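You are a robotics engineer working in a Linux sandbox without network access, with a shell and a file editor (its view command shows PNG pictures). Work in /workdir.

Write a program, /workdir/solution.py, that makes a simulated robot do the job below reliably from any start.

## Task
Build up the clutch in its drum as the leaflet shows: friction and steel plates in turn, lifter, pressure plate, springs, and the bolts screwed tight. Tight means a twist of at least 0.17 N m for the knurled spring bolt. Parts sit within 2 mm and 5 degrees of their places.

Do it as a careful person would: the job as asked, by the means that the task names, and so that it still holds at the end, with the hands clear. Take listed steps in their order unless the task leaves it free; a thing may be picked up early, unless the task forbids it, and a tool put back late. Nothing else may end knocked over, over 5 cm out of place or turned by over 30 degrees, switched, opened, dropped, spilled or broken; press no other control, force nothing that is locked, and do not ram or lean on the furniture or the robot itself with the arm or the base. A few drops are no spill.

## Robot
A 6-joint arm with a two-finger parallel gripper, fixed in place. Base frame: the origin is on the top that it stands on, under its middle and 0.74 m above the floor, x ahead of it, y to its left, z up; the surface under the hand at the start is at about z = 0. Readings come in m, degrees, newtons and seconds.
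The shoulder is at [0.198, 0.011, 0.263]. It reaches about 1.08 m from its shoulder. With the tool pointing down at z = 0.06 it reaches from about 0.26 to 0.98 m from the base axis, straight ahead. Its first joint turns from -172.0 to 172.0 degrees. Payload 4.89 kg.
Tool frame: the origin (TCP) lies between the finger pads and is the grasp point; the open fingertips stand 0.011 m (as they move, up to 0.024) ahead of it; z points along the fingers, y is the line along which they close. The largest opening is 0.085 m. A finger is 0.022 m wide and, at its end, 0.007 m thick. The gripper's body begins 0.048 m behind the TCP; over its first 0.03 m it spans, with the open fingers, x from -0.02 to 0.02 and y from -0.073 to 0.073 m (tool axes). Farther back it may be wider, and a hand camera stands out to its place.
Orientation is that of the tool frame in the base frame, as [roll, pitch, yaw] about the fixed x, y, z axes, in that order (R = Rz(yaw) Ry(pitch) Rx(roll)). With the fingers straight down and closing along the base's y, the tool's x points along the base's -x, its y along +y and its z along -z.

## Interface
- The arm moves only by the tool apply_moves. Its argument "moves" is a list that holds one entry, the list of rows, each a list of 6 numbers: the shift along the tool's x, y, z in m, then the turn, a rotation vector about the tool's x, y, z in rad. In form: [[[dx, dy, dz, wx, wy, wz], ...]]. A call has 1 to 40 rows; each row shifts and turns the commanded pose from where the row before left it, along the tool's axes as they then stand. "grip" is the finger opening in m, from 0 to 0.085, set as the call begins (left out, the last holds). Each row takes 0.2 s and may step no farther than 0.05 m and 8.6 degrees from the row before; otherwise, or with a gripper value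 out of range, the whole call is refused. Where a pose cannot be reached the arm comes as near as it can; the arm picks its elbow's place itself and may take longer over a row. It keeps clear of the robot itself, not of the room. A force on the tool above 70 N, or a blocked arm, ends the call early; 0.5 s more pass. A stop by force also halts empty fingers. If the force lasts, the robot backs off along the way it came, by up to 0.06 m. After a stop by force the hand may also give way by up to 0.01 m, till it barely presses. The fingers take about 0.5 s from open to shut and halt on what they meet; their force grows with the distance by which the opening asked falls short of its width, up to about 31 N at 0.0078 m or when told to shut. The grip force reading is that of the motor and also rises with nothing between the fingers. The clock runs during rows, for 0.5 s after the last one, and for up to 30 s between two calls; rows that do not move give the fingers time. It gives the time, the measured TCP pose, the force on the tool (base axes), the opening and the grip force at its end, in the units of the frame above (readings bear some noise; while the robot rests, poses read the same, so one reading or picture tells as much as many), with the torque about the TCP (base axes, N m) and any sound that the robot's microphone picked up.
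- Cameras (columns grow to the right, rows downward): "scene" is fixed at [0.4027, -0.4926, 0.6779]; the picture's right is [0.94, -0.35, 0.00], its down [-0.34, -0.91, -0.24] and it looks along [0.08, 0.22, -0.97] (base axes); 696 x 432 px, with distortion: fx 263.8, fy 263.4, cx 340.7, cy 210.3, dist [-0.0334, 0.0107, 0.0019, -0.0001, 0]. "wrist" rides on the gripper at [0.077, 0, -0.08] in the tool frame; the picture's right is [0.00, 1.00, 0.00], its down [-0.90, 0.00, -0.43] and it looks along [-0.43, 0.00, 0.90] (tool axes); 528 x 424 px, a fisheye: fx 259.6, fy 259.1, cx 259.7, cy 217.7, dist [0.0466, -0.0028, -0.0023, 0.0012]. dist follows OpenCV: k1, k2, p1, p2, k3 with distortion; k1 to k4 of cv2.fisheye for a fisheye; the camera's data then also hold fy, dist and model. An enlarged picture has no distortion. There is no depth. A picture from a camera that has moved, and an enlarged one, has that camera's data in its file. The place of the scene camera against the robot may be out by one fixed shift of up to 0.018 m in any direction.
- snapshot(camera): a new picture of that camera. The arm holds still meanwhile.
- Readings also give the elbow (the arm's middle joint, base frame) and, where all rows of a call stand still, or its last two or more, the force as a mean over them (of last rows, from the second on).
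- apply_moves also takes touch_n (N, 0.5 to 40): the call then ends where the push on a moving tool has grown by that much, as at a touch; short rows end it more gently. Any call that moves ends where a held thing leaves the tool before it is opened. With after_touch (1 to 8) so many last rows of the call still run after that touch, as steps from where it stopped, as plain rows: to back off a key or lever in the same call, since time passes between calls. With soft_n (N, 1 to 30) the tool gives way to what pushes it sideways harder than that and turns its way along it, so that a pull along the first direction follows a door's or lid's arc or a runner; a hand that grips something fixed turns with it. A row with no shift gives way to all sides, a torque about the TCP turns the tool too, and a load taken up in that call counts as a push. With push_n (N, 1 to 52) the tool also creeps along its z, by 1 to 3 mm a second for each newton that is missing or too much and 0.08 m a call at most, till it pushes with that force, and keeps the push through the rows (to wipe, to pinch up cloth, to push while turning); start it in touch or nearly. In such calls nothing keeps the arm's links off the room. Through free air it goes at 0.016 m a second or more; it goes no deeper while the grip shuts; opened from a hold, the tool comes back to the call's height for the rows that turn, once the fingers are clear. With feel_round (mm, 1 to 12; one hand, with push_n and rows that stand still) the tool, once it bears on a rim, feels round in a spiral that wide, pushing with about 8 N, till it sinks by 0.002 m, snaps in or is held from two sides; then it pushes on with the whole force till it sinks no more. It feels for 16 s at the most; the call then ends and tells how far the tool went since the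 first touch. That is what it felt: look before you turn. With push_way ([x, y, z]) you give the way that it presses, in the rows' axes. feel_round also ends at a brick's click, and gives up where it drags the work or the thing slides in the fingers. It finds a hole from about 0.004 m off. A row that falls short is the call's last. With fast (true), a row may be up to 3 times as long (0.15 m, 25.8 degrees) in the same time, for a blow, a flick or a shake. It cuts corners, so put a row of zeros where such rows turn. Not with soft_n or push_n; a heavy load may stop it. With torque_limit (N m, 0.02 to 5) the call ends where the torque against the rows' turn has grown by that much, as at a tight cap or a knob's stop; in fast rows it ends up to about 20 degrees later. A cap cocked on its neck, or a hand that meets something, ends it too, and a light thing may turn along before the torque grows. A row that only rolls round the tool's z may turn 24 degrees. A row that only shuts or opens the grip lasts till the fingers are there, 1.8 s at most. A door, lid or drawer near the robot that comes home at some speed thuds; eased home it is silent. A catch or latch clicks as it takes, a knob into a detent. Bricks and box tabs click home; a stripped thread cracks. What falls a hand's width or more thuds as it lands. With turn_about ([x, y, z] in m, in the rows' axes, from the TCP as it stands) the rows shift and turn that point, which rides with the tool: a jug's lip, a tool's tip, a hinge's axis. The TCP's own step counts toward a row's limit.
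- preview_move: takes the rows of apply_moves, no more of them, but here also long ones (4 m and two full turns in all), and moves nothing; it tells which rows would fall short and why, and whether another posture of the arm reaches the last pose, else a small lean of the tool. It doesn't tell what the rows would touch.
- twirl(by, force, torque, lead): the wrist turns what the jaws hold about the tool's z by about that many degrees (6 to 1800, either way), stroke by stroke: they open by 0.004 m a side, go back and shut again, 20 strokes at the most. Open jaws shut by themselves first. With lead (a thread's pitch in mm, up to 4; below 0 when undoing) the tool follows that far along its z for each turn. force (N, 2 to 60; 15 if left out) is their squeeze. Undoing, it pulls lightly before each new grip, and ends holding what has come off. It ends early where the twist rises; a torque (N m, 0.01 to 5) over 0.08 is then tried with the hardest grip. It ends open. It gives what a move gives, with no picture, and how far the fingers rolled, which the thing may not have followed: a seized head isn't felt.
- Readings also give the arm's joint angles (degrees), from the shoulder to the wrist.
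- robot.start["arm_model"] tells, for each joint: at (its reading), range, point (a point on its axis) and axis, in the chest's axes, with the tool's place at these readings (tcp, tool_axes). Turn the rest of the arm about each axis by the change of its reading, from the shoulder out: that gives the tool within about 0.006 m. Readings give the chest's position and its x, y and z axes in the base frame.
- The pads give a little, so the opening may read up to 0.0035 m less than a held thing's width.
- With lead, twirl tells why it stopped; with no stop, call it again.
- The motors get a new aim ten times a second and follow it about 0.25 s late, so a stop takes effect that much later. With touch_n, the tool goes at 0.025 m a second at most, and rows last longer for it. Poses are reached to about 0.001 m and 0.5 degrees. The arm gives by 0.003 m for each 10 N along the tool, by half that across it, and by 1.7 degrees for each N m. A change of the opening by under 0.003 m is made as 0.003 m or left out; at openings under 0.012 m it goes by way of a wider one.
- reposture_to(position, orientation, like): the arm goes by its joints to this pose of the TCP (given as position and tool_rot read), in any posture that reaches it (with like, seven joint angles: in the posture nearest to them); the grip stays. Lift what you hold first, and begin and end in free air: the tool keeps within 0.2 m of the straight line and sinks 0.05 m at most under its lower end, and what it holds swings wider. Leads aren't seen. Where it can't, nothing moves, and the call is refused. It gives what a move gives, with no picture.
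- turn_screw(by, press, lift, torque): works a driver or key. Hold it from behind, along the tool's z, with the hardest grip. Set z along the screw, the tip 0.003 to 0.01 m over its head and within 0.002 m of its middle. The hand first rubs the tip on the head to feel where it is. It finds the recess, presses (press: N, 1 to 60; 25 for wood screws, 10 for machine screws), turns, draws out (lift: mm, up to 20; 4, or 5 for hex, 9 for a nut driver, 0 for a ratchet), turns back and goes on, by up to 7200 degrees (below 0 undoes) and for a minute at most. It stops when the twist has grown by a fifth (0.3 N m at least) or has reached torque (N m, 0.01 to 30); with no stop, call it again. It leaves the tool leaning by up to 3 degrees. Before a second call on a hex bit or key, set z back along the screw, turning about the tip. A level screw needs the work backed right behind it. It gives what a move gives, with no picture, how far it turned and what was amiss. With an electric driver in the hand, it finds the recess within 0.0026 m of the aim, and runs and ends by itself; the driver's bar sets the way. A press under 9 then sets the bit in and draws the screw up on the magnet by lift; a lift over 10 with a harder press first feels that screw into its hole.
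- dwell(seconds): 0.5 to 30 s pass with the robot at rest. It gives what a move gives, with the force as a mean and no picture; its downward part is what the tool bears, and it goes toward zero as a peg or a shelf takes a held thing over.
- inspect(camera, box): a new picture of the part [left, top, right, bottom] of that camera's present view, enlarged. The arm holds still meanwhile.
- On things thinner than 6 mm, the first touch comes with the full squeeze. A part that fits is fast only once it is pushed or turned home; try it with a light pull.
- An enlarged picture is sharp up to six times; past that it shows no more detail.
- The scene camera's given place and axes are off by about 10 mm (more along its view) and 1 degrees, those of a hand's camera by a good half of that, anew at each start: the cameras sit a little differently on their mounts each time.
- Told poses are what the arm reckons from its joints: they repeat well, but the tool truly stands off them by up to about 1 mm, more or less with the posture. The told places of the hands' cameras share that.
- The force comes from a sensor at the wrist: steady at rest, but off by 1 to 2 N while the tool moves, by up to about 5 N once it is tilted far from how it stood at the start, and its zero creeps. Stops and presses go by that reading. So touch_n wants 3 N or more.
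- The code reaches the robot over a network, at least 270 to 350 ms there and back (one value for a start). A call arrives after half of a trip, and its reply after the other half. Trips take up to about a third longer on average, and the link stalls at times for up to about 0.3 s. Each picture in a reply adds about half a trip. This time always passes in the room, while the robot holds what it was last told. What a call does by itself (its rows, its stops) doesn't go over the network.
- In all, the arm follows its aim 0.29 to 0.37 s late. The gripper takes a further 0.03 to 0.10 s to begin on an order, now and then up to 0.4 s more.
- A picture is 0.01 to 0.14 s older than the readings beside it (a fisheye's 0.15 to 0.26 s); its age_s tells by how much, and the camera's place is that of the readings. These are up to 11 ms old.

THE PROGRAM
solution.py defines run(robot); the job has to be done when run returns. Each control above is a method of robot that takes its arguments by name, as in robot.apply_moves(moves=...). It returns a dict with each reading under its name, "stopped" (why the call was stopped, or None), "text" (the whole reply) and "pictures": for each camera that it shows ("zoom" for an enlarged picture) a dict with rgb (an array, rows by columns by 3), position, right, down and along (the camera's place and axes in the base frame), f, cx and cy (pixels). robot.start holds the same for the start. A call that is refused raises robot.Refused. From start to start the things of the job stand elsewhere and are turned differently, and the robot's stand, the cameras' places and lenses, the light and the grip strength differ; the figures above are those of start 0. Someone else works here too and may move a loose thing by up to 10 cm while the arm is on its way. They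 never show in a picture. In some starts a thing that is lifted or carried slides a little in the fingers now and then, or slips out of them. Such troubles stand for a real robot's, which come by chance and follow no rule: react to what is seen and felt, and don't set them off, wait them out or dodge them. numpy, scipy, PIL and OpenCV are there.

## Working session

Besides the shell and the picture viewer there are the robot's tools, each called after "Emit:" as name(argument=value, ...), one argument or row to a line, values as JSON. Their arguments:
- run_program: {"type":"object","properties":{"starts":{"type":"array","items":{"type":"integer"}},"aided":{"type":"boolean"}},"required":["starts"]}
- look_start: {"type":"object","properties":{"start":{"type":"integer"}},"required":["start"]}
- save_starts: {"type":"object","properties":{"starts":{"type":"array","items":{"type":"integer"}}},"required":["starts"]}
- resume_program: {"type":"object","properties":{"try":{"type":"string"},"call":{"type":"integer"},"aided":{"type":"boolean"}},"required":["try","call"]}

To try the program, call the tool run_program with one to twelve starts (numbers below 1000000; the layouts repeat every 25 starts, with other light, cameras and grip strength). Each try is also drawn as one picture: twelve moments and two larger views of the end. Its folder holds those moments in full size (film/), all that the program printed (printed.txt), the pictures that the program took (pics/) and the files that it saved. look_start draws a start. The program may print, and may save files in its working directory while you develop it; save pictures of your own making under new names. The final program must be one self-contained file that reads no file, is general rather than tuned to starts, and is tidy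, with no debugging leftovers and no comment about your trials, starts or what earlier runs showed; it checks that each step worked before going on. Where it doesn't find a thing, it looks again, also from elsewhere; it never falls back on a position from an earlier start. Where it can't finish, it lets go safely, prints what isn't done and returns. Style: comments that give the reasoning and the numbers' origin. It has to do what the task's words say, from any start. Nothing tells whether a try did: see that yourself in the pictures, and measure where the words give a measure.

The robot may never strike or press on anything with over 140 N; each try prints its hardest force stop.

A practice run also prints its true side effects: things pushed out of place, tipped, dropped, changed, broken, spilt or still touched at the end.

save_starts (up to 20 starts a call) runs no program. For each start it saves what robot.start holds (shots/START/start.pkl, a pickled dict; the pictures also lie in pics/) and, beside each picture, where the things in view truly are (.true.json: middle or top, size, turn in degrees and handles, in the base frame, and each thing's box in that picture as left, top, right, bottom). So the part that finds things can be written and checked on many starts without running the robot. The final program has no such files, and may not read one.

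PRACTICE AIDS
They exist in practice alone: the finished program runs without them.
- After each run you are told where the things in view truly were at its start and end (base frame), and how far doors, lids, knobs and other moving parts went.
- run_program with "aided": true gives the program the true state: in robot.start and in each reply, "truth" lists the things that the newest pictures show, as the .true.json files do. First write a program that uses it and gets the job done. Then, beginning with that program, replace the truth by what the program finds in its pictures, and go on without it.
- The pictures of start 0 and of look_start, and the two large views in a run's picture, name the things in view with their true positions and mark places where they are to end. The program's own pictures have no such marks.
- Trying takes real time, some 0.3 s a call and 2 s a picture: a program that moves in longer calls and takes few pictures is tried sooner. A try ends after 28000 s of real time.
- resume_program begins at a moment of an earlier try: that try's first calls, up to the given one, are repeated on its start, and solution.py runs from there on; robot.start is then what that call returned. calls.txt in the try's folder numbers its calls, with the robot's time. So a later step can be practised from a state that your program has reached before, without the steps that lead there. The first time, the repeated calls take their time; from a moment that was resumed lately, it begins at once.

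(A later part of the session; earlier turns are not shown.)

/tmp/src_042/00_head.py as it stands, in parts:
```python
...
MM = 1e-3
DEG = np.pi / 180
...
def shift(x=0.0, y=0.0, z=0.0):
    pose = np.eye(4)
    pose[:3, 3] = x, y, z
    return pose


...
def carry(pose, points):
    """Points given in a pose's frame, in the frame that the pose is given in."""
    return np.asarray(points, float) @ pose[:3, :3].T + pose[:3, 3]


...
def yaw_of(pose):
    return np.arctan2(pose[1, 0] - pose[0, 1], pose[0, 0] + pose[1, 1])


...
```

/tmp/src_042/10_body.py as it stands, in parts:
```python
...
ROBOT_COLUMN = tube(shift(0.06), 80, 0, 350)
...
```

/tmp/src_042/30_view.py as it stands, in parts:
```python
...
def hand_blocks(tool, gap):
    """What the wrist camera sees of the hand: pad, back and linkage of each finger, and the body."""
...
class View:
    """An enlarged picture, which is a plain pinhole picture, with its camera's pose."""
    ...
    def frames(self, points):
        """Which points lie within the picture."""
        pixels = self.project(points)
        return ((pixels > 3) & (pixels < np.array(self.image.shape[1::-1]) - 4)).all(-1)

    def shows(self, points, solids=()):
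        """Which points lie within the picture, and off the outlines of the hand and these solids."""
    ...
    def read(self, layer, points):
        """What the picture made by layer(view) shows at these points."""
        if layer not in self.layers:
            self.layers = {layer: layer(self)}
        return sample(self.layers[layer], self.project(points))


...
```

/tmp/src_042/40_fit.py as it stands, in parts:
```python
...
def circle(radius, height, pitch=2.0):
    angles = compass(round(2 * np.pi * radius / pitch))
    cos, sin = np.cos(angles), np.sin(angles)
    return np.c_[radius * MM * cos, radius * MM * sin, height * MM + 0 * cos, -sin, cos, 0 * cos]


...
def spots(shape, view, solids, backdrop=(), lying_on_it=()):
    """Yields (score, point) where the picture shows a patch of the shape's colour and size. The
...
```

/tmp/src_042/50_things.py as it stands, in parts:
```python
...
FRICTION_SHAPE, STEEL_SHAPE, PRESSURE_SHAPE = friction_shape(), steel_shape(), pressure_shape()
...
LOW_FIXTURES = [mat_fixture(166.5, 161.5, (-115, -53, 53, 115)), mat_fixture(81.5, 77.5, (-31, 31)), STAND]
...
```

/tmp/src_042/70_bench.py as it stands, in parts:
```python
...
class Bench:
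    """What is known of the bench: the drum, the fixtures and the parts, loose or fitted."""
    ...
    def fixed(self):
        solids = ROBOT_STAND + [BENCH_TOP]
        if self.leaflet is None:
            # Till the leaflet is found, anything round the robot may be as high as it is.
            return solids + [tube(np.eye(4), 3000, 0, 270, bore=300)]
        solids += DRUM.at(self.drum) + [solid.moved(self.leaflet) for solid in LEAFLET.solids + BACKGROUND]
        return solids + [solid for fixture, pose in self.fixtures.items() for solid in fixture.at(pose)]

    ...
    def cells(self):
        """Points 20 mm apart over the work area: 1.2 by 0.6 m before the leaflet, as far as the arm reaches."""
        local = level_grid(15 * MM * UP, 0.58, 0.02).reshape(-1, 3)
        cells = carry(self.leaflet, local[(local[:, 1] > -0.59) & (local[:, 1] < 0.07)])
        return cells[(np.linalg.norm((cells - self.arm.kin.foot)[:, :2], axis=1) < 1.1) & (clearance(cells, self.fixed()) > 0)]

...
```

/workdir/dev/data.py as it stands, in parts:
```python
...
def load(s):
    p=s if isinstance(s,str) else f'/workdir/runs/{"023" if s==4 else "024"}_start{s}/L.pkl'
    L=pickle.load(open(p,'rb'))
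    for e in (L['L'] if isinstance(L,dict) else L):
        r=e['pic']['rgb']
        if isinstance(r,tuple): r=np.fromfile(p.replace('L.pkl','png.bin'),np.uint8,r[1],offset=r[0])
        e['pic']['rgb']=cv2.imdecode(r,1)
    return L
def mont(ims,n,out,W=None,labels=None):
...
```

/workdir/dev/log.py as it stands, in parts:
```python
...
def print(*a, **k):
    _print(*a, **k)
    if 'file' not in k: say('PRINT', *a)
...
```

View /workdir/runs/042_start101/film.png

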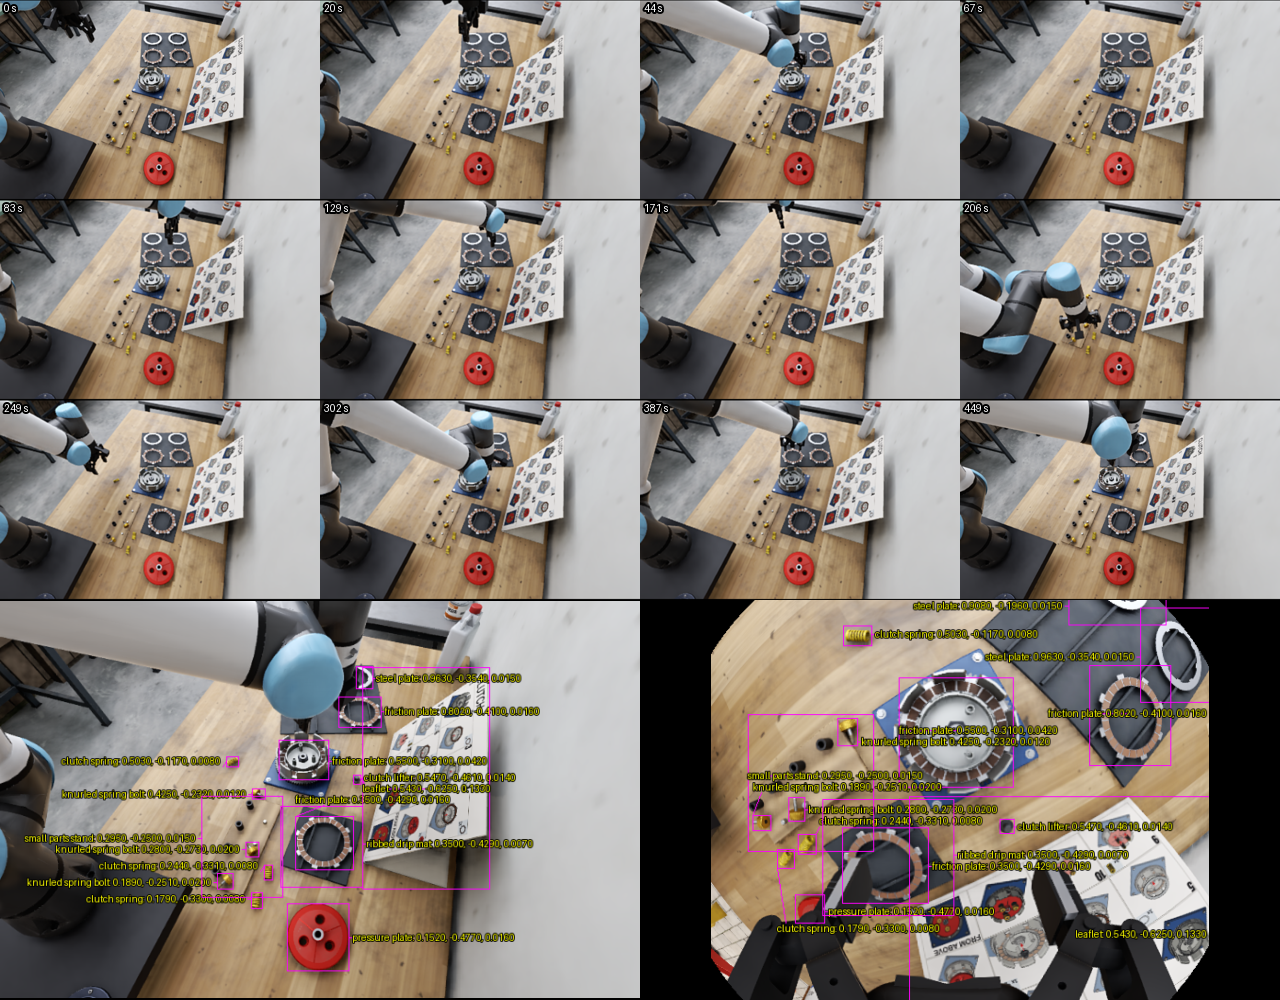

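```bash
cd /workdir && ./build.sh dev/log.py && cat src/50_things.py | sed -n 1,125p; cat dev/data.py dev/tiltt.py dev/sub.py
```

```text
# ---------------------------------------------------------------------------------- the things

POSTS = spokes(3, 30)
POST_TOP, SHAFT_TOP, BASKET_TOP = 63.4, 51.5, 72.0


def drum_shape():
    """Base, gear, basket of eight two-faced fingers, hub, nut, hollow shaft and three posts."""
    solids = ([box(np.eye(4), (-85, 85), (-85, 85), (0, 8)), tube(np.eye(4), 75, 17, 30),
               tube(np.eye(4), 68, 8, 37), tube(np.eye(4), 47, 37, 57.4, bore=42.7),
               tube(np.eye(4), 13, 37, 44), tube(np.eye(4), 9.3, 37, SHAFT_TOP, bore=5)]
              + [tube(post, 5, 37, POST_TOP) for post in POSTS]
              + [tube(corner, 7.5, 8, 13) for corner in spokes(4, 104.6, 45 * DEG)]
              + [box(face, (64.3, 68.2), (-9.2, 9.2), (30, BASKET_TOP - 0.5))
                 for first in (-14.5, 14.5) for face in spokes(8, first=first * DEG)])
    finger = [polyline([(68.1, 10.3, BASKET_TOP), (63.9, 26.5, BASKET_TOP), (55.4, 40.9, BASKET_TOP)], 4),
              polyline([(65.2, 9.5, BASKET_TOP), (61.1, 25.3, BASKET_TOP), (52.8, 39.4, BASKET_TOP)], 4)]
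    nut = [corner[:3, 3] / MM + 44 * UP for corner in spokes(6, 15.2)]
    return Shape(solids, [rectangle(85, 85, 8, 4), copies(np.vstack(finger), spokes(8)),
                          polyline(nut, 2.5, closed=True), circle(9.3, SHAFT_TOP), circle(42.7, 57.4, 8),
                          copies(circle(2.95, POST_TOP, 1.2), POSTS)])


def friction_shape():
    """A ring with 24 linings and 8 tabs. Its frame, like the steel plate's, lies in its middle."""
    tab = polyline([(62, -6.5, 1.5), (68.5, -6.5, 1.5), (68.5, 6.5, 1.5), (62, 6.5, 1.5)])
    groove = np.vstack([polyline([(50, y, 1.75), (61, y, 1.75)], 3) for y in (-1, 1)])
    return Shape([tube(np.eye(4), 62, -1.75, 1.5, bore=49)]
                 + [box(spoke, (61, 68.5), (-6.5, 6.5), (-1.5, 1.5)) for spoke in spokes(8)],
                 [circle(49, 1.5, 4), circle(62.2, 1.5, 4), copies(np.vstack([tab, groove]), spokes(8))],
                 paint=(brownness, 50, 61))


def steel_shape():
    """A ring with 8 teeth inside."""
    tooth = polyline([(48.2, -5.2, 1), (45.5, -5.2, 1), (45.5, 5.2, 1), (48.2, 5.2, 1)], 1)
    bore = circle(48.5, 1, 4)
    between_teeth = abs(wrap(np.arctan2(bore[:, 1], bore[:, 0]), 45 * DEG)) > 7 * DEG
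    return Shape([tube(np.eye(4), 62, -1, 1, bore=48.5)]
                 + [box(spoke, (45.5, 49), (-5.2, 5.2), (-1, 1)) for spoke in spokes(8)],
                 [circle(62, 1, 4), bore[between_teeth], copies(tooth, spokes(8))], paint=(paleness, 50, 61))


def pressure_shape():
    """A disc that stands on three cups, with three ribs and a boss that holds a white bearing.
    Its frame lies in the disc's upper face, with a cup on its x."""
    body = [tube(np.eye(4), 61, -6.8, -0.4), tube(np.eye(4), 12.3, 0, 15)]
    rib = np.vstack([polyline([(20, y, 6.5), (44, y, 1.5)], 4) for y in (-1.2, 1.2)])
    return Shape(body + [tube(cup, 11, -17, -6) for cup in POSTS],
                 [circle(61.2, -0.4, 4), circle(61, -6.8, 4), circle(6.4, 16, 1.2), circle(11.1, 16.2, 1.5),
                  copies(circle(9.8, 0, 1.5), POSTS), copies(rib, spokes(3, first=np.pi))],
                 paint=(redness, 42, 58))


def turned_shape(profile, **looks):
    """A round part, from its profile: (radius, height) of each rim, from the bottom up."""
    steps = [(a, b) for a, b in zip(profile, profile[1:]) if a[1] < b[1]]
    solids = [tube(np.eye(4), min(a[0], b[0]), a[1], b[1]) for a, b in steps]
    barrels = [solid for solid, (a, b) in zip(solids, steps) if a[0] == b[0]]
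    return Shape(solids, [circle(*rim, 1.6) for rim in profile], barrels, **looks)


DRUM = drum_shape()
FRICTION_SHAPE, STEEL_SHAPE, PRESSURE_SHAPE = friction_shape(), steel_shape(), pressure_shape()
LIFTER_SHAPE = turned_shape([(3, -12.7), (4, -11.5), (4, -1.8), (10.4, -1.8), (10.4, 1.8), (5.9, 2.1), (5.9, 13.3),
                             (5, 14.4)], paint=(darkness, 0, 6))
SPRING_SHAPE = turned_shape([(8.25, -15), (8.25, 15)], paint=(yellowness, 0, 8), tone=yellowness, ribbed=(-16, 16))
# Of a spring in its cup, only the flat end shows well.
SPRING_END = Shape([], [circle(8.4, 15, 1.2), circle(5.6, 15, 1.2)], tone=yellow_tone)
BOLT_SHAPE = turned_shape([(2, -27), (2.85, -25.7), (2.85, -6), (11.4, -6), (12, -5.4), (12, 4.8), (10.8, 6),
                           (3.6, 6)], paint=(yellowness, 0, 8), tone=brass_tone, ribbed=(-5.5, 5))


def any_way(most=180):
    """Postures with the z axis all round, 15 degrees apart, up to that far from upright."""
    return [turn(z=heading) @ turn(y=tilt * DEG) for tilt in range(0, most + 1, 15)
            for heading in compass(max(1, round(24 * np.sin(tilt * DEG))))]


def sight_drum(view, guess):
    """The drum's pose from one picture alone, with its support. The drum is tall, so its look
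    changes with the place: the search is repeated from where it led."""
    pose = guess
    for half in (0.04, 0.012, 0.006):
        postures = [turn(z=yaw_of(pose) + angle * DEG) for angle in range(-9, 10, 3)]
        pose = max((next(slider(DRUM, view, pose[:3, 3] + lift * half * UP, half, 1.5 * MM)(postures), (0, pose))
                    for lift in (-0.3, 0, 0.3)), key=lambda place: place[0])[1]
    # Base and basket look the same after a quarter turn; the posts do not.
    poses = [fit(DRUM, pose @ quarter, [view], 4 * MM, (5, 5, 10, 1, 1, 3)) for quarter in spokes(4)]
    return max(((support(DRUM, pose, [view]), pose) for pose in poses), key=lambda place: place[0])


def calibrate(rounds):
    """From pairs of a view and the drum's pose in it: the one drum pose, and the camera's offset
    from its told place on the mount, that explain them all. Within a round of such pairs only the
    last joint has turned, so the arm is off its told pose by the same shift throughout."""
    marks = DRUM.edges[::12, :3]
    first = level(rounds[0][0][1])

    def unpack(x):
        return shift(*x[:3] * MM) @ first @ turn(z=x[3] * DEG), shift(*x[4:7] * MM) @ turn(*x[7:10] * DEG)

    def misses(x):
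        drum, fix = unpack(x)
        seen = [view.project(carry(drum, marks) + off * MM, view.told @ fix) - view.project(carry(pose, marks))
                for pairs, off in zip(rounds, x[10:].reshape(-1, 3)) for view, pose in pairs]
        # The drum stands on the bench; the mount is stated to be off by some 6 mm and 0.6 degrees.
        return np.r_[np.ravel(seen), drum[2, 3] / (0.2 * MM), x[4:7] / 6, x[7:10] / 0.6, x[10:] / 0.3]

    return unpack(least_squares(misses, np.zeros(10 + 3 * len(rounds)), loss="soft_l1", f_scale=2.0).x)


class Fixture(Shape):
    """A thing that stays where it is. marks(x, y) tells, for offsets in mm, which regions of the
    bench should show a colour (True) and which should not (False) where it stands."""

    def __init__(self, name, solids, edges, marks, barrels=(), ribs=()):
        super().__init__(solids, edges, barrels)
        self.name, self.marks, self.ribs = name, marks, ribs

    def find(self, views, centre, solids):
        """Its best pose in pictures that each show some of the bench, as (support, pose)."""
        grid = level_grid(centre + 10 * MM * UP, 0.72, 4 * MM)
exec(open('/workdir/dev/ld.py').read())
STARTS=[0,3,5,8,10,12,13,15,16,18,22,23]
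def load(s):
    p=s if isinstance(s,str) else f'/workdir/runs/{"023" if s==4 else "024"}_start{s}/L.pkl'
    L=pickle.load(open(p,'rb'))
    for e in (L['L'] if isinstance(L,dict) else L):
        r=e['pic']['rgb']
        if isinstance(r,tuple): r=np.fromfile(p.replace('L.pkl','png.bin'),np.uint8,r[1],offset=r[0])
        e['pic']['rgb']=cv2.imdecode(r,1)
    return L
def mont(ims,n,out,W=None,labels=None):
    ims=[np.clip(i,0,255).astype(np.uint8) for i in ims]
    ims=[np.dstack([i]*3) if i.ndim==2 else i for i in ims]
    if W: ims=[cv2.resize(i,(W,int(i.shape[0]*W/i.shape[1])),interpolation=cv2.INTER_AREA if W<i.shape[1] else cv2.INTER_CUBIC) for i in ims]
    h=max(i.shape[0] for i in ims); w=max(i.shape[1] for i in ims)
    o=np.zeros((h*((len(ims)+n-1)//n),w*n,3),np.uint8)
    for k,i in enumerate(ims):
        i=np.ascontiguousarray(i)
        if labels: cv2.putText(i,str(labels[k]),(3,12),0,0.42,(0,255,255),1)
        o[k//n*h:k//n*h+i.shape[0],k%n*w:k%n*w+i.shape[1]]=i
    cv2.imwrite(out,o[...,::-1])
def truths(L):
    T={}
    for e in L:
        for t in e['truth'] or []: T[(t['name'],round(t['centre'][0],2),round(t['centre'][1],2))]=t
    return list(T.values())
def V(e,fix=np.eye(4)):
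    v=View(e['pic'],fix,hand_blocks(e['tool'],e['gap'])); v.target=v.hit([264,264],0.01); return v
def draw(shape,pose,v,im=None,k=1,others=(),reach=0.8e-3):
    im=cv2.resize(v.rgb,None,fx=k,fy=k,interpolation=cv2.INTER_CUBIC) if im is None else im
    p,a,g,o,s=find_edges(shape,pose,[v],reach,others); j=np.arange(len(p)),(s/(1+(o/5e-4)**2)).argmax(1); o,s=o[j],s[j]
    for q,oo,ss in zip(v.project(p),o,s):
        cv2.circle(im,tuple(int(c) for c in ((q+0.5)*k-0.5)*16),16,(0,255,0) if ss>0.5 and abs(oo)<max(4e-4,0.8*v.grain(pose[:3,3])) else (255,0,255),-1,cv2.LINE_AA,4)
    return im
def wire(solids,v,im=None,col=(0,255,0)):
    im=v.rgb.copy() if im is None else im
    for so in solids:
        if so.is_tube:
            E=[(np.array([np.cos(a)*so.size[1],np.sin(a)*so.size[1],z]),np.array([np.cos(a+.27)*so.size[1],np.sin(a+.27)*so.size[1],z])) for a in compass(24) for z in(-so.size[2],so.size[2])]
        else: E=[(a*so.size,b*so.size) for a in CORNERS for b in CORNERS if abs(a-b).sum()==2]
        for a,b in E:
            P=carry(so.pose,np.linspace(a,b,30)); P=P[carry(inverse(v.pose),P)[:,2]>0.02]
            if len(P)>1: cv2.polylines(im,[v.project(P).clip(-1e4,1e4).astype(np.int32)],False,col,1)
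    return im
CAL=pickle.load(open('/workdir/dev/cal.pkl','rb'))
def raw(v): return v.rgb
exec(open('/workdir/dev/data.py').read())
run='runs/034_start37'; L=pickle.load(open(run+'/L.pkl','rb'))
def view(i):
    e=L['L'][i]; r=e['pic']['rgb']; p=dict(e['pic'],rgb=cv2.imdecode(np.fromfile(f'{run}/png.bin',np.uint8,r[1],offset=r[0]),1))
    return View(p,e['fix'],hand_blocks(e['tool'],e['gap']),e['target'])
pairs=[(i,i+1) for i,e in enumerate(L['L'][:-1]) if i>90 and 'examine' in e['by'] and np.allclose(e['target'],L['L'][i+1]['target']) and np.linalg.norm(e['target'][:2]-[.737,-.31])<0.03][:8]
if __name__=='__main__':
    print(pairs,[t for t in L['L'][pairs[0][0]]['truth'] if 'pressure' in t['name']])
    ims=[]
    for p in pairs:
        vs=[view(i) for i in p]; t=time.time()
        s,pose=locate(PRESSURE_SHAPE,PRESSURE.postures,vs,vs[0].target,0.02,1.1*MM,[],[BENCH_TOP])
        print(p,(vs[0].target/MM).round(),round(s,2),(pose[:3,3]/MM).round(),round(tilt_of(pose)/DEG),round(time.time()-t,1))
        ims+=[draw(PRESSURE_SHAPE,pose,v) for v in vs]
    mont(ims[:4],4,'/tmp/a.png',W=400)
def sub(path, old, new, count=1):
    import glob
    path = glob.glob(f'/workdir/src/{path}*')[0] if '/' not in path else path
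    s = open(path).read()
    assert s.count(old) >= 1, (path, old)
    open(path, 'w').write(s.replace(old, new, count))
def cut(path, first, last, new):
    """replace from `first` up to (not including) `last` (None = end)"""
    import glob
    path = glob.glob(f'/workdir/src/{path}*')[0] if '/' not in path else path
    s = open(path).read()
    a = s.index(first); b = len(s) if last is None else s.index(last, a + 1)
    open(path, 'w').write(s[:a] + new + s[b:])
```

Emit:
run_program(
  starts=[101],
  aided=true,
)

```text
start 101: the program ran to its end; ended at 519 s after 190 calls; force stops 0; side effects: none; picture: runs/043_start101/film.png
truly, at the start (base frame, m): friction plate middle [0.747, -0.251, 0.016], turned -161.0 degrees; steel plate middle [0.908, -0.196, 0.015], turned -150.0 degrees; friction plate middle [0.802, -0.41, 0.016], turned -139.0 degrees; steel plate middle [0.963, -0.354, 0.015], turned -128.0 degrees; friction plate middle [0.35, -0.429, 0.016], turned -136.0 degrees; clutch lifter middle [0.547, -0.461, 0.014], turned 13.0 degrees; pressure plate middle [0.152, -0.477, 0.016], turned 159.0 degrees; clutch spring middle [0.244, -0.331, 0.008], turned 105.0 degrees; clutch spring middle [0.179, -0.33, 0.008], turned 103.0 degrees; clutch spring middle [0.503, -0.117, 0.008], turned -131.0 degrees; knurled spring bolt middle [0.28, -0.273, 0.02], turned 55.0 degrees; knurled spring bolt middle [0.425, -0.232, 0.012], turned 167.0 degrees; knurled spring bolt middle [0.189, -0.251, 0.02], turned 151.0 degrees; small parts stand middle [0.295, -0.25, 0.015], turned -180.0 degrees
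truly, at the end (base frame, m): friction plate middle [0.55, -0.31, 0.042], turned 90.0 degrees; steel plate middle [0.908, -0.196, 0.015], turned -150.0 degrees; friction plate middle [0.802, -0.41, 0.016], turned -139.0 degrees; steel plate middle [0.963, -0.354, 0.015], turned -128.0 degrees; friction plate middle [0.35, -0.429, 0.016], turned -136.0 degrees; clutch lifter middle [0.547, -0.461, 0.014], turned 13.0 degrees; pressure plate middle [0.152, -0.477, 0.016], turned 159.0 degrees; clutch spring middle [0.244, -0.331, 0.008], turned 105.0 degrees; clutch spring middle [0.179, -0.33, 0.008], turned 103.0 degrees; clutch spring middle [0.503, -0.117, 0.008], turned -131.0 degrees; knurled spring bolt middle [0.28, -0.273, 0.02], turned 55.0 degrees; knurled spring bolt middle [0.425, -0.232, 0.012], turned 167.0 degrees; knurled spring bolt middle [0.189, -0.251, 0.02], turned 151.0 degrees; leaflet middle [0.543, -0.625, 0.133], turned 180.0 degrees; ribbed drip mat middle [0.35, -0.429, 0.007], turned 180.0 degrees; small parts stand middle [0.295, -0.25, 0.015], turned -180.0 degrees
Setback: the hand does not get at the steel plate.
Setback: the hand does not get at the steel plate.
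Setback: the hand does not get at the steel plate.
Setback: the hand does not get at the steel plate.
Setback: the hand does not get at the steel plate.
Setback: the hand does not get at the steel plate.
Setback: the hand does not get at the steel plate.
Setback: the hand does not get at the steel plate.
Setback: the hand does not get at the steel plate.
Setback: the hand does not get at the steel plate.
Not done: fitting a steel plate, fitting a friction plate, fitting a steel plate, fitting a friction plate, fitting a lifter, fitting a pressure plate, fitting a spring, fitting a spring, fitting a spring, fitting a bolt, fitting a bolt, fitting a bolt, tightening a bolt, tightening a bolt, tightening a bolt.
calls 190 pics 85 t 519.1 cpu 89 missing [] fixtures 3 MB 194
```

```bash
cd /workdir && grep -v "   \. " runs/043_start101/log.txt | cut -c1-200 | head -60
```

```text
0 c0 p-1 > find_drum
99 c42 p22 > gather [7]
123 c46 p24   examine [friction plate] [ 747.6 -251.2   15.1] -> friction plate(747.0 -250.6 15.5 y19 t0){err [-0.   0.4 -0.5] y-161 t0}
132 c50 p26   examine [friction plate] [ 802.9 -409.3   15.1] -> friction plate(801.8 -409.4 15.5 y41 t0){err [-0.2  0.6 -0.5] y-139 t0}
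141 c54 p28   examine [friction plate] [ 351.8 -429.6   15.1] -> friction plate(349.9 -428.8 15.5 y-1 t0){err [-0.1  0.2 -0.5] y-136 t0}
162 c62 p32   examine [steel plate] [ 929.1 -166.5   15.1] -> steel plate(907.5 -195.3 14.9 y30 t0){err [-0.5  0.7 -0.1] y-150 t0}
171 c66 p34   examine [steel plate] [ 642.5 -436.5   15.1] -> None
183 c70 p36   examine [pressure plate] [ 150.4 -477.3   15.1] -> pressure plate(152.5 -476.8 16.9 y9 t0){err [0.5 0.2 0.9] y159 t0}
195 c74 p38   examine [spring,bolt] [ 176.  -333.5   15.1] -> spring(179.1 -330.1 8.0 y13 t90){err [ 0.1 -0.1 -0. ] y103 t90}
208 c78 p40   examine [spring,bolt] [ 269.6 -286.3   15.1] -> bolt(274.1 -281.6 19.8 y-124 t90){err [ 0.   0.  -0.2] y55 t90}
222 c82 p42   examine [spring,bolt] [ 500.8 -118.    15.1] -> spring(503.0 -116.2 8.0 y139 t90){err [-0.   0.8 -0. ] y-131 t90}
235 c86 p44   examine [spring,bolt] [ 240.6 -335.2   15.1] -> spring(244.0 -330.8 8.0 y-165 t90){err [0.  0.2 0. ] y105 t90}
249 c90 p46   examine [bolt] [ 424.3 -221.7   15.1] -> bolt(426.8 -221.4 11.8 y78 t90){err [-0.5  0.3 -0.2] y167 t90}
260 c94 p48   examine [bolt] [ 191.4 -262.5   15.1] -> bolt(198.3 -255.0 19.9 y-27 t90){err [-0.1  0.7 -0.1] y151 t90}
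284 c98 p50   examine [lifter] [ 551.8 -463.2   15.1] -> lifter(546.8 -460.6 12.6 y-155 t0){err [-0.2  0.4 -0.4] y13 t0}
284 c98 p50 > search [6]
341 c116 p59 > gather [9]
358 c124 p63   examine [steel plate] [ 546.9 -312.7   77.9] -> None
427 c146 p74 > gather [11]
446 c154 p78   examine [steel plate] [ 556.  -312.7   77.9] -> steel plate(548.9 -309.6 34.0 y22 t4){err [-359.1 -113.6   19. ] y-150 t0}
446 c154 p78   plan friction plate(747.0 -250.6 15.5 y19 t0){err [-0.   0.4 -0.5] y-161 t0} -> Move(0.0 w82 g0.0 <0.0 lean0 cam-0.0 s1 way1.0> <0.0 lean0 cam-0.0 s1 way1.0>)
446 c154 p78   plan friction plate(801.8 -409.4 15.5 y41 t0){err [-0.2  0.6 -0.5] y-139 t0} -> Move(0.0 w82 g0.0 <0.0 lean0 cam-0.0 s1 way1.0> <0.0 lean0 cam-0.0 s1 way1.0>)
446 c154 p78   plan friction plate(349.9 -428.8 15.5 y-1 t0){err [-0.1  0.2 -0.5] y-136 t0} -> Move(0.0 w82 g0.0 <0.0 lean0 cam-0.0 s1 way1.0> <0.0 lean0 cam-0.0 s1 way1.0>)
446 c154 p78 > take friction plate(747.0 -250.6 15.5 y19 t0){err [-0.   0.4 -0.5] y-161 t0} Move(0.0 w82 g0.0 <0.0 lean0 cam-0.0 s1 way1.0> <0.0 lean0 cam-0.0 s1 way1.0>)
451 c156 p79     confirm 0.89 0.5 0.1
480 c172 p80     hold [0.9 0.9] [-0.   0.2  0.1] [-0.  1.  0.] {err [ 0.5 -0.1  0.2] y-161 t0} {err [0.4 0.1 0.2] y-161 t0} (748.4 -250.9 62.2 y19 t0)
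480 c172 p80 > put (550.0 -309.7 66.4 y-90 t0) Seat
486 c174 p81     hold [0.88 0.88] [-0.   0.1 -0. ] [ 0. -0.  0.] {err [ 0.3  0.5 -0.9] y90 t0} {err [ 0.4  0.5 -0.9] y90 t0} (550.4 -309.5 111.1 y-90 t0)
490 c176 p82     drift [-0.2 -0. ] 0.83
511 c187 p83     drift [-0.1 -0.2] 0.94
515 c189 p84     drift [0.1 0.1] 0.85
515 c189 p84 > coax steel plate(548.9 -309.6 34.0 y22 t4){err [-359.1 -113.6   19. ] y-150 t0} Seat
515 c189 p84 ! coax Trouble the hand does not get at the steel plate 
515 c189 p84 PRINT Setback: the hand does not get at the steel plate.
515 c189 p84 > coax steel plate(548.9 -309.6 34.0 y22 t4){err [-359.1 -113.6   19. ] y-150 t0} Seat
515 c189 p84 ! coax Trouble the hand does not get at the steel plate 
515 c189 p84 PRINT Setback: the hand does not get at the steel plate.
515 c189 p84 > coax steel plate(548.9 -309.6 34.0 y22 t4){err [-359.1 -113.6   19. ] y-150 t0} Seat
515 c189 p84 ! coax Trouble the hand does not get at the steel plate 
515 c189 p84 PRINT Setback: the hand does not get at the steel plate.
515 c189 p84 > coax steel plate(548.9 -309.6 34.0 y22 t4){err [-359.1 -113.6   19. ] y-150 t0} Seat
515 c189 p84 ! coax Trouble the hand does not get at the steel plate 
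515 c189 p84 PRINT Setback: the hand does not get at the steel plate.
515 c189 p84 > coax steel plate(548.9 -309.6 34.0 y22 t4){err [-359.1 -113.6   19. ] y-150 t0} Seat
515 c189 p84 ! coax Trouble the hand does not get at the steel plate 
515 c189 p84 PRINT Setback: the hand does not get at the steel plate.
515 c189 p84 > coax steel plate(548.9 -309.6 34.0 y22 t4){err [-359.1 -113.6   19. ] y-150 t0} Seat
515 c189 p84 ! coax Trouble the hand does not get at the steel plate 
515 c189 p84 PRINT Setback: the hand does not get at the steel plate.
515 c189 p84 > coax steel plate(548.9 -309.6 34.0 y22 t4){err [-359.1 -113.6   19. ] y-150 t0} Seat
515 c189 p84 ! coax Trouble the hand does not get at the steel plate 
515 c189 p84 PRINT Setback: the hand does not get at the steel plate.
515 c189 p84 > coax steel plate(548.9 -309.6 34.0 y22 t4){err [-359.1 -113.6   19. ] y-150 t0} Seat
515 c189 p84 ! coax Trouble the hand does not get at the steel plate 
515 c189 p84 PRINT Setback: the hand does not get at the steel plate.
515 c189 p84 > coax steel plate(548.9 -309.6 34.0 y22 t4){err [-359.1 -113.6   19. ] y-150 t0} Seat
515 c189 p84 ! coax Trouble the hand does not get at the steel plate 
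515 c189 p84 PRINT Setback: the hand does not get at the steel plate.
515 c189 p84 > coax steel plate(548.9 -309.6 34.0 y22 t4){err [-359.1 -113.6   19. ] y-150 t0} Seat
515 c189 p84 ! coax Trouble the hand does not get at the steel plate 
```

```bash
cd /workdir && sed -n 125,199p src/50_things.py; cat dev/fixt.py; cat > /tmp/h101.py <<'E'
exec(open('/workdir/dev/data.py').read())
run='runs/043_start101'; L=load(run+'/L.pkl')
def view(i):
    e=L['L'][i]; return View(e['pic'],e['fix'],hand_blocks(e['tool'],e['gap']),e['target'])
class A: pass
arm=A(); arm.kin=A(); arm.kin.foot=np.zeros(3)
b=Bench(arm,None); b.drum,b.leaflet=L['drum'],L['leaflet']; b.fixtures={LOW_FIXTURES[i]:p for i,p in L['fixtures'].items()}
print(b.leaflet.round(3), {f.name:(p[:3,3].round(3),round(yaw_of(p)/DEG)) for f,p in b.fixtures.items()})
T=np.array([.963,-.354,.015]); ims=[]
print('cells',np.linalg.norm((b.cells()-T)[:,:2],axis=1).min())
for i,e in enumerate(L['L']):
    if 'sweep' in e['by']:
        v=view(i)
        if v.frames(T[None])[0]:
            ring=carry(shift(*T),circle(55,0)[:,:3]); out=carry(shift(*T),circle(74,0)[:,:3])
            print(i,v.target.round(2),'shown',v.shows(ring,b.fixed()+[ROBOT_COLUMN]).mean().round(2),v.shows(ring).mean().round(2),'paint',v.read(paleness,ring).mean().round(2),v.read(paleness,out).mean().round(2),[(round(float(s),2),(p[:2]/MM).round()) for s,p in spots(STEEL_SHAPE,v,b.fixed()+[ROBOT_COLUMN])])
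            ims.append(v.rgb)
mont(ims[:8],4,'/tmp/a.png',W=400)
E
OMP_NUM_THREADS=1 python /tmp/h101.py; sed -n 1,75p src/30_view.py
```

```text
        grid = level_grid(centre + 10 * MM * UP, 0.72, 4 * MM)
        # A place is read mostly from the picture that saw it from nearest by.
        weights = [view.shows(grid, solids) / np.linalg.norm(grid - view.eye, axis=-1) ** 12 for view in views]
        maps = {}

        def stencils(x, y):
            for region, colour, wanted in self.marks(x, y):
                if colour not in maps:
                    total = sum(weight * view.read(colour, grid) for weight, view in zip(weights, views))
                    maps[colour] = [np.float32((share + 0.15) / (sum(weights) + 1))
                                    for share in (sum(weights) - total, total)]
                yield region, maps[colour][wanted]

        half = np.linalg.norm(self.edges[:, :2], axis=1).max() + 0.04
        places = []
        for score, guess in itertools.islice(stencil_places(grid, stencils, half, compass(90)), 2):
            # The colours do not tell which way a mat's ribs run; the edges do.
            for quarter in spokes(4)[:2 if self.ribs else 1]:
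                pose = fit(self, guess @ quarter, views, 10 * MM, (15, 15, 0.2, 0.1, 0.1, 4), solids)
                places.append((score, support(self, pose, views, solids, MM), level(pose)))
        return max(places, key=lambda place: place[0] * place[1])[1:]


def leaflet_fixture():
    """A sheet 420 mm wide that leans back by 28 degrees; its frame lies in the middle of its foot,
    with y to the back."""
    sheet = shift(z=2 * MM) @ turn(x=62 * DEG)
    solids = [box(sheet, (-210, 210), (0, 302), (-150, 3))]
    edges = copies(polyline([(-210, 120, 3), (-210, 0, 3), (210, 0, 3), (210, 120, 3)], 8), [sheet])

    def marks(x, y):
        return [((abs(x) < 205) & (y > 2) & (y < 14), paleness, True),
                ((abs(x) < 205) & (y > 2) & (y < 90), woodness, False),
                ((abs(x) < 205) & (y > -25) & (y < -5), woodness, True),
                ((abs(x) > 222) & (abs(x) < 260) & (y > -10) & (y < 14), paleness, False)]

    return Fixture("leaflet", solids, [edges], marks)


def stand_fixture():
    """A wooden board with four black sockets and three steel pegs."""
    sockets = [shift(x * MM, -25 * MM) for x in (-90, -30, 30, 90)]
    pegs = [shift(x * MM, 28 * MM) for x in (-60, 0, 60)]
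    barrels = [tube(socket, 8.4, 8, 30) for socket in sockets] + [tube(peg, 3.6, 8, 16) for peg in pegs]
    edges = [rectangle(120, 50, 8, 8), copies(circle(8.4, 30), sockets), copies(circle(3.6, 16), pegs)]

    def marks(x, y):
        socket, peg = (np.min([np.hypot(x - at[0, 3] / MM, y - at[1, 3] / MM) for at in row], 0)
                       for row in (sockets, pegs))
        return [(socket < 7, darkness, True), (peg < 4, woodness, False), (peg < 4, darkness, False),
                ((peg > 8) & (peg < 20), woodness, True), ((socket > 18) & (socket < 30), woodness, True),
                ((socket > 18) & (socket < 30), darkness, False)]

    return Fixture("stand", [box(np.eye(4), (-120, 120), (-50, 50), (0, 8))] + barrels, edges, marks, barrels)


def mat_fixture(length, width, ribs):
    """A dark mat (half sizes) with pairs of ribs along its x, on which the plates lie."""
    solids = ([box(np.eye(4), (-length, length), (-width, width), (0, 6))]
              + [box(np.eye(4), (3 - length, length - 3), (y - 2.5, y + 2.5), (6, 14)) for y in ribs])
    edges = [rectangle(length, width, 6, 8), copies(rectangle(length - 3, 2.5, 14, 12), [shift(y=y * MM) for y in ribs])]

    def marks(x, y):
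        beyond = np.maximum(abs(x) - length, abs(y) - width)
        sides = [side & (beyond > 4) & (beyond < 20) for side in (x > length, x < -length, y > width, y < -width)]
        return ([((beyond > -14) & (beyond < -2), darkness, True), (beyond < 0, darkness, True)]
                + [(side, woodness, True) for side in sides])

    return Fixture("mat", solids, edges, marks, ribs=ribs)


LEAFLET, STAND = leaflet_fixture(), stand_fixture()
LOW_FIXTURES = [mat_fixture(166.5, 161.5, (-115, -53, 53, 115)), mat_fixture(81.5, 77.5, (-31, 31)), STAND]
# In the leaflet's frame: the back strip of the bench, where cans stand, and the wall.
BACKGROUND = [box(np.eye(4), (-3000, 3000), (80, 200), (0, 230)), box(np.eye(4), (-3000, 3000), (160, 900), (0, 2000))]
exec(open('/workdir/dev/data.py').read())
def load_views(run):
    p=f'{run}/L.pkl'; L=pickle.load(open(p,'rb')); vs=[]
    for e in L['L']:
        if 'examine' in e.get('by',[]): break
        if 'sweep' in e.get('by',[]):
            r=e['pic']['rgb']; e['pic']['rgb']=cv2.imdecode(np.fromfile(f'{run}/png.bin',np.uint8,r[1],offset=r[0]),1)
            vs.append(View(e['pic'],e['fix'],hand_blocks(e['tool'],e['gap']),e['target']))
    return L,vs
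def truth_of(L,i):
    T=[t for t in truths(L['L']) if ('mat' if i<2 else 'stand') in t['name']]
    T.sort(key=lambda t:-t['size'][0]); return T[0] if i!=1 else T[-1]
if __name__=='__main__':
  for run in sys.argv[1:]:
    L,vs=load_views(run)
    b=Bench(None,None); b.drum,b.leaflet=L['drum'],L['leaflet']
    ims=[]
    for i,f in enumerate(LOW_FIXTURES):
        t=truth_of(L,i); tp=shift(*t['centre'][:2])@turn(z=t['yaw']*DEG)
        _sp=stencil_places; got=[]
        def stencil_places(*a):
            g=list(itertools.islice(_sp(*a),5)); got.extend(g); return iter(g)
        sh,pose=f.find(vs,b.drum[:3,3],b.fixed()); stencil_places=_sp
        print(run,i,round(sh,2),((pose-tp)[:2,3]/MM).round(),round(wrap(yaw_of(pose)-yaw_of(tp),np.pi)/DEG),'other way',round(support(f,fit(f,tp@turn(z=np.pi/2 if i<2 else np.pi),vs,10*MM,(15,15,.2,.1,.1,4),b.fixed()),vs,b.fixed(),MM),2),[(round(s,3),round(beside(p,tp)/MM),round(wrap(yaw_of(p)-yaw_of(tp),np.pi/2)/DEG)) for s,p in got[:2]])
        b.fixtures[f]=pose
    mont([v.rgb for v in vs],4,f'/tmp/sw_{run[-2:]}.png',W=400)
[[-1.    -0.002  0.     0.542]
 [ 0.002 -1.     0.    -0.531]
 [ 0.     0.     1.     0.   ]
 [ 0.     0.     0.     1.   ]] {'mat': (array([ 0.35 , -0.428, -0.   ]), 0), 'stand': (array([ 0.295, -0.25 , -0.   ]), -180)}
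cells 0.001878234290513036


# ------------------------------------------------------------------------------------ pictures

def hand_blocks(tool, gap):
    """What the wrist camera sees of the hand: pad, back and linkage of each finger, and the body."""
    tip, half = fingertip(gap) / MM, gap / 2 / MM
    finger = [((-11.5, 11.5), (half, half + 8), (tip - 38, tip + 0.7)),
              ((-8, 8), (half + 7, half + 14.5), (tip - 38, tip - 4)),
              ((-21, 21), (half, half + 22), (-60, tip - 34)),
              ((-12, 12), (half + 13, half + 38), (-60, tip - 40))]
    return ([box(tool @ turn(z=side), *spans) for side in compass(2) for spans in finger]
            + [box(tool, (-24, 24), (-60, 60), (-75, -44))])


class View:
    """An enlarged picture, which is a plain pinhole picture, with its camera's pose."""

    def __init__(self, picture, fix=np.eye(4), hand=(), target=(0, 0, 0)):
        self.image = np.asarray(picture["rgb"], np.uint8)
        self.f, self.centre = picture["f"], np.array([picture["cx"], picture["cy"]])
        self.told = shift(*picture["position"])
        self.told[:3, :3] = Rotation.from_matrix(
            np.transpose([picture[axis] for axis in ("right", "down", "along")])).as_matrix()
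        self.pose = self.told @ fix
        self.hand, self.target = list(hand), target
        self.layers = {}

    @property
    def rgb(self):
        return self.image.astype(np.float32)

    @property
    def eye(self):
        return self.pose[:3, 3]

    def project(self, points, pose=None):
        local = carry(inverse(self.pose if pose is None else pose), points)
        return self.f * local[..., :2] / np.maximum(local[..., 2:], MM) + self.centre

    def rays(self, pixels):
        flat = (np.asarray(pixels, float) - self.centre) / self.f
        return unit(np.concatenate([flat, np.ones_like(flat[..., :1])], -1) @ self.pose[:3, :3].T)

    def hit(self, pixels, height):
        """Where the pixels' rays meet the level plane at that height."""
        rays = self.rays(pixels)
        return self.eye + rays * (height - self.eye[2]) / np.minimum(rays[..., 2:], -1e-3)

    def grain(self, point):
        """The size of a pixel at that point; no less than 0.2 mm, the width of a worn edge."""
        return max(carry(inverse(self.pose), point)[2] / self.f, 0.2 * MM)

    def frames(self, points):
        """Which points lie within the picture."""
        pixels = self.project(points)
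        return ((pixels > 3) & (pixels < np.array(self.image.shape[1::-1]) - 4)).all(-1)

    def shows(self, points, solids=()):
        """Which points lie within the picture, and off the outlines of the hand and these solids."""
        clear = np.ones(self.image.shape[:2], np.uint8)
        for block in self.hand:
            corners = self.project(carry(block.pose, CORNERS * block.size))
            cv2.fillConvexPoly(clear, cv2.convexHull(corners.clip(-2e4, 2e4).astype(np.int32)), 0)
        shown = sample(clear, self.project(points), cv2.INTER_NEAREST, cv2.BORDER_CONSTANT) > 0
        for solid in solids:
            shown[shown] = solid.chord(points[shown], self.eye) == 0
        return shown

    def read(self, layer, points):
        """What the picture made by layer(view) shows at these points."""
        if layer not in self.layers:
            self.layers = {layer: layer(self)}
        return sample(self.layers[layer], self.project(points))
Traceback (most recent call last):
  File "/tmp/h101.py", line 12, in <module>
    if 'sweep' in e['by']:
                  ~^^^^^^
KeyError: 'by'
```

```bash
cd /workdir && sed -i "s/in e\['by'\]/in e.get('by',[])/" /tmp/h101.py && OMP_NUM_THREADS=1 python /tmp/h101.py; sed -n 75,257p src/30_view.py; OMP_NUM_THREADS=1 python dev/fixt.py runs/043_start101
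```

```text
[[-1.    -0.002  0.     0.542]
 [ 0.002 -1.     0.    -0.531]
 [ 0.     0.     1.     0.   ]
 [ 0.     0.     0.     1.   ]] {'mat': (array([ 0.35 , -0.428, -0.   ]), 0), 'stand': (array([ 0.295, -0.25 , -0.   ]), -180)}
cells 0.001878234290513036
16 [ 0.92 -0.11  0.02] shown 0.58 0.58 paint 0.81 0.46 [(0.28, array([ 929., -167.])), (0.26, array([ 769., -197.]))]
20 [ 1.04 -0.47  0.02] shown 1.0 1.0 paint 1.0 0.9 [(0.25, array([1179., -484.]))]
54 [ 0.84 -0.45  0.02] shown 1.0 1.0 paint 1.0 0.93 [(0.27, array([ 812., -455.]))]
57 [ 1.06 -0.17  0.02] shown 0.62 0.62 paint 0.81 0.5 []
67 [ 0.82 -0.47  0.02] shown 0.9 0.9 paint 1.0 0.95 [(0.27, array([ 810., -454.]))]
69 [ 1.08 -0.25  0.02] shown 1.0 1.0 paint 1.0 0.48 [(0.34, array([ 965., -361.]))]


def sample(image, pixels, way=cv2.INTER_LINEAR, border=cv2.BORDER_REPLICATE):
    grid = np.asarray(pixels, np.float32).clip(-3e4, 3e4)
    if grid.size == 0:
        return np.zeros(grid.shape[:-1] + image.shape[2:], image.dtype)
    values = cv2.remap(image, grid.reshape(len(grid), -1, 2), None, way, borderMode=border)
    return values.reshape(grid.shape[:-1] + image.shape[2:])


def level_grid(centre, half, pitch):
    """A square of points on the level plane through the centre; rows run along y."""
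    steps = np.arange(-round(half / pitch), round(half / pitch) + 1) * pitch
    x, y = np.meshgrid(steps, steps)
    return np.stack([x, y, 0 * x], -1) + centre


def ramp(value, low, high):
    return np.clip((value - low) / (high - low), 0, 1).astype(np.float32)


# Colours are told by ratios, which hold in any brightness. Typical values (R, G, B): wood 165, 140,
# 100; the drum's base 35, 57, 95; the linings 170, 115, 85. A small offset calms the grain in the dark.

def channels(view, offset=6):
    return np.moveaxis(view.rgb + offset, -1, 0)


def blueness(view):
    red, green, blue = channels(view)
    return ramp(blue / red, 1.25, 1.6) * ramp(blue / green, 1.12, 1.3)


def woodness(view):
    red, green, blue = channels(view)
    return ramp(red / blue, 1.16, 1.28) * ramp(green / blue, 1.08, 1.16) * ramp(red / green, 1.7, 1.45)


def brownness(view):
    red, green, blue = channels(view)
    return ramp(red / blue, 1.14, 1.26) * ramp(red / green, 2.2, 1.8) * ramp(red * blue / green ** 2, 0.88, 0.96)


def redness(view):
    red, green, blue = channels(view)
    return ramp(red / np.maximum(green, blue), 1.7, 2.1)


def greyness(view):
    red, _, blue = channels(view)
    return ramp(red / blue, 1.35, 1.2) * ramp(blue / red, 1.6, 1.35)


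def darkness(view):
    """Dark grey or black: the mats, the lifter and the stand's sockets."""
    brightness = view.rgb.mean(-1)
    return np.maximum(greyness(view) * ramp(brightness, 135, 100), ramp(brightness, 55, 35))


def paleness(view):
    return greyness(view) * ramp(view.rgb.mean(-1), 80, 115)


def yellowness(view):
    """Springs and bolt heads, with the 3 mm gaps between a spring's coils closed."""
    red, green, blue = channels(view, 12)
    size = 2 * round(2 * MM / view.grain(view.target)) + 1
    return cv2.morphologyEx(ramp(np.minimum(red, green) / blue, 1.8, 2.6), cv2.MORPH_CLOSE,
                            cv2.getStructuringElement(cv2.MORPH_ELLIPSE, (size, size)))


def even_tone(view):
    """The square root makes an edge nearly as clear in shade as in full light."""
    return np.sqrt(view.rgb + 6) / 4.5


def brass_tone(view):
    """Paints a bolt's head half over, as its knurling would be taken for its outline."""
    head = yellowness(view)[..., None] / 2
    return even_tone(view) * (1 - head) + head * np.float32([3, 2.6, 0.5])


def yellow_tone(view):
    return even_tone(view) * yellowness(view)[..., None]


def best_places(grid, postures, scores, spacing):
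    """Yields (score, pose) over a grid of places, best first and at least spacing apart;
    scores(posture) rates every place for one posture."""
    best, which = np.zeros(grid.shape[:2]), np.zeros(grid.shape[:2], int)
    for index, posture in enumerate(postures):
        score = scores(posture)
        which[score > best] = index
        best = np.maximum(best, score)
    while best.max() > 0:
        at = np.unravel_index(best.argmax(), best.shape)
        yield best[at], shift(*grid[at]) @ postures[which[at]]
        best[np.linalg.norm(grid - grid[at], axis=-1) < spacing] = 0


def stencil_places(grid, stencils, half, yaws):
    """Slides stencils over maps of the bench. stencils(x, y) gives, for offsets in mm, pairs of a
    region and the map of what should be seen in it; a place scores the product of their means."""
    offsets = level_grid(np.zeros(3), half, grid[0, 1, 0] - grid[0, 0, 0]) / MM

    def scores(posture):
        x, y, _ = np.moveaxis(carry(inverse(posture), offsets), -1, 0)
        return np.prod([cv2.filter2D(evidence, -1, region.astype(np.float32) / region.sum())
                        for region, evidence in stencils(x, y)], 0)

    return best_places(grid * [1, 1, 0], [turn(z=yaw) for yaw in yaws], scores, half)


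def drum_guesses(view):
    """Likely places of the drum's blue base, 170 mm square, of which the gear leaves the corners."""
    grid = level_grid(10 * MM * UP, 1.0, 4 * MM)
    blue, wood = (view.read(colour, grid) * view.shows(grid) for colour in (blueness, woodness))
    bench = ramp(cv2.blur(wood, (70, 70)), 0, 0.3)

    def stencils(x, y):
        square, radius = np.maximum(abs(x), abs(y)), np.hypot(x, y)
        return [((square < 83) & (radius > 78), blue), (radius < 65, (1 - blue) * (1 - wood)),
                ((square > 92) & (square < 115), (1 - blue) * bench)]

    return stencil_places(grid, stencils, 0.165, compass(48)[:12])


class Camera:
    """The wrist camera: where to hold it, and its pictures."""

    # The fingertips show 13 degrees below the picture's middle, so things are best seen above it.
    GAZE = turn(x=17 * DEG)

    def __init__(self, arm):
        self.arm = arm
        picture = arm.robot.start["pictures"]["wrist"]
        self.f, self.centre = picture["f"], np.array([picture["cx"], picture["cy"]])
        self.size = np.array(np.shape(picture["rgb"])[1::-1])
        self.told_mount = inverse(arm.pose) @ View(picture).told
        self.fix = np.eye(4)

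    @property
    def mount(self):
        return self.told_mount @ self.fix

    def shoot(self, target, radius):
        """An enlarged picture of a ball round the target."""
        arm = self.arm
        local = carry(inverse(arm.pose @ self.mount), target)
        far = np.linalg.norm(local)
        # In a fisheye the distance from the picture's middle goes with the angle.
        half = np.clip(1.05 * self.f * np.arcsin(min(radius / far, 1)), 40, 175)
        middle = self.centre + self.f * np.arccos(local[2] / far) * unit(local[:2])
        middle = np.clip(middle, half, self.size - 1 - half)
        reply = arm.robot.inspect(camera="wrist", box=[int(v) for v in (*middle - half, *middle + half)])
        return View(reply["pictures"]["zoom"], self.fix, hand_blocks(arm.pose, arm.gap), target)

    def go_see(self, target, distance, solids, wish=UP, unlike=()):
        """Brings the camera to where it has a free sight of the target: near the direction wished
        for, well off the directions in unlike, and with little travel. Tells whether it could."""
        arm, gap = self.arm, OPEN
        ways = np.array([UP] + [(turn(z=heading) @ turn(y=slope * DEG))[:3, 2]
                                for slope in (12, 24, 36, 48, 60) for heading in compass(12)])
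        sight = target + ways[:, None] * np.linspace(0.03, distance, 25)[:, None]
        cost = np.arccos(np.clip(ways @ unit(wish), -1, 1))
        cost += 150 * (0.012 - room_round(np.pad(sight, ((0, 0), (0, 0), (0, 1))), solids, 0.012))
        for other in unlike:
            cost += 4 * np.maximum(40 * DEG - np.arccos(np.clip(ways @ unit(other), -1, 1)), 0)
        back = turn(y=np.pi) @ inverse(self.mount @ self.GAZE)
        farther, rolls = (1, 1.3, 1.8), compass(12)
        ends = np.array([shift(z=distance * more) @ turn(z=roll) @ back for more in farther for roll in rolls])
        poses = (np.array([along(target, way) for way in ways])[:, None] @ ends).reshape(-1, 4, 4)
        cost = (cost[:, None] + 1.5 * np.repeat(farther, len(rolls))).ravel()
        cost += 0.3 * np.arccos(-poses[:, 2, 2].clip(-1, 1))
        sides, poses = np.repeat([arm.side, -arm.side], len(poses)), np.concatenate([poses, poses])
        q = arm.kin.joints(poses, sides)
        cost = np.r_[cost, cost] + 0.12 * abs(q - arm.q).sum(1) - 0.15 * sides
        order = np.argsort(cost)[:np.isfinite(cost).sum()]
        for batch in np.array_split(order, len(order) // 60 + 1):
            free = batch[arm.room(poses[batch], q[batch], gap, solids + [CLUTTER]) > 0.022]
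            if any(arm.travel(poses[i], sides[i], solids, gap) for i in free[:3]):
                return True
        return False
runs/043_start101 0 0.61 [ 1. -0.] 0 other way 0.29 [(0.038, 2, -1), (0.034, 595, -15)]
runs/043_start101 1 0.73 [0. 1.] 0 other way 0.41 [(0.546, 3, 0), (0.017, 875, 8)]
runs/043_start101 2 0.81 [-0.  0.] 0 other way 0.27 [(0.504, 4, 0), (0.125, 206, 42)]
```

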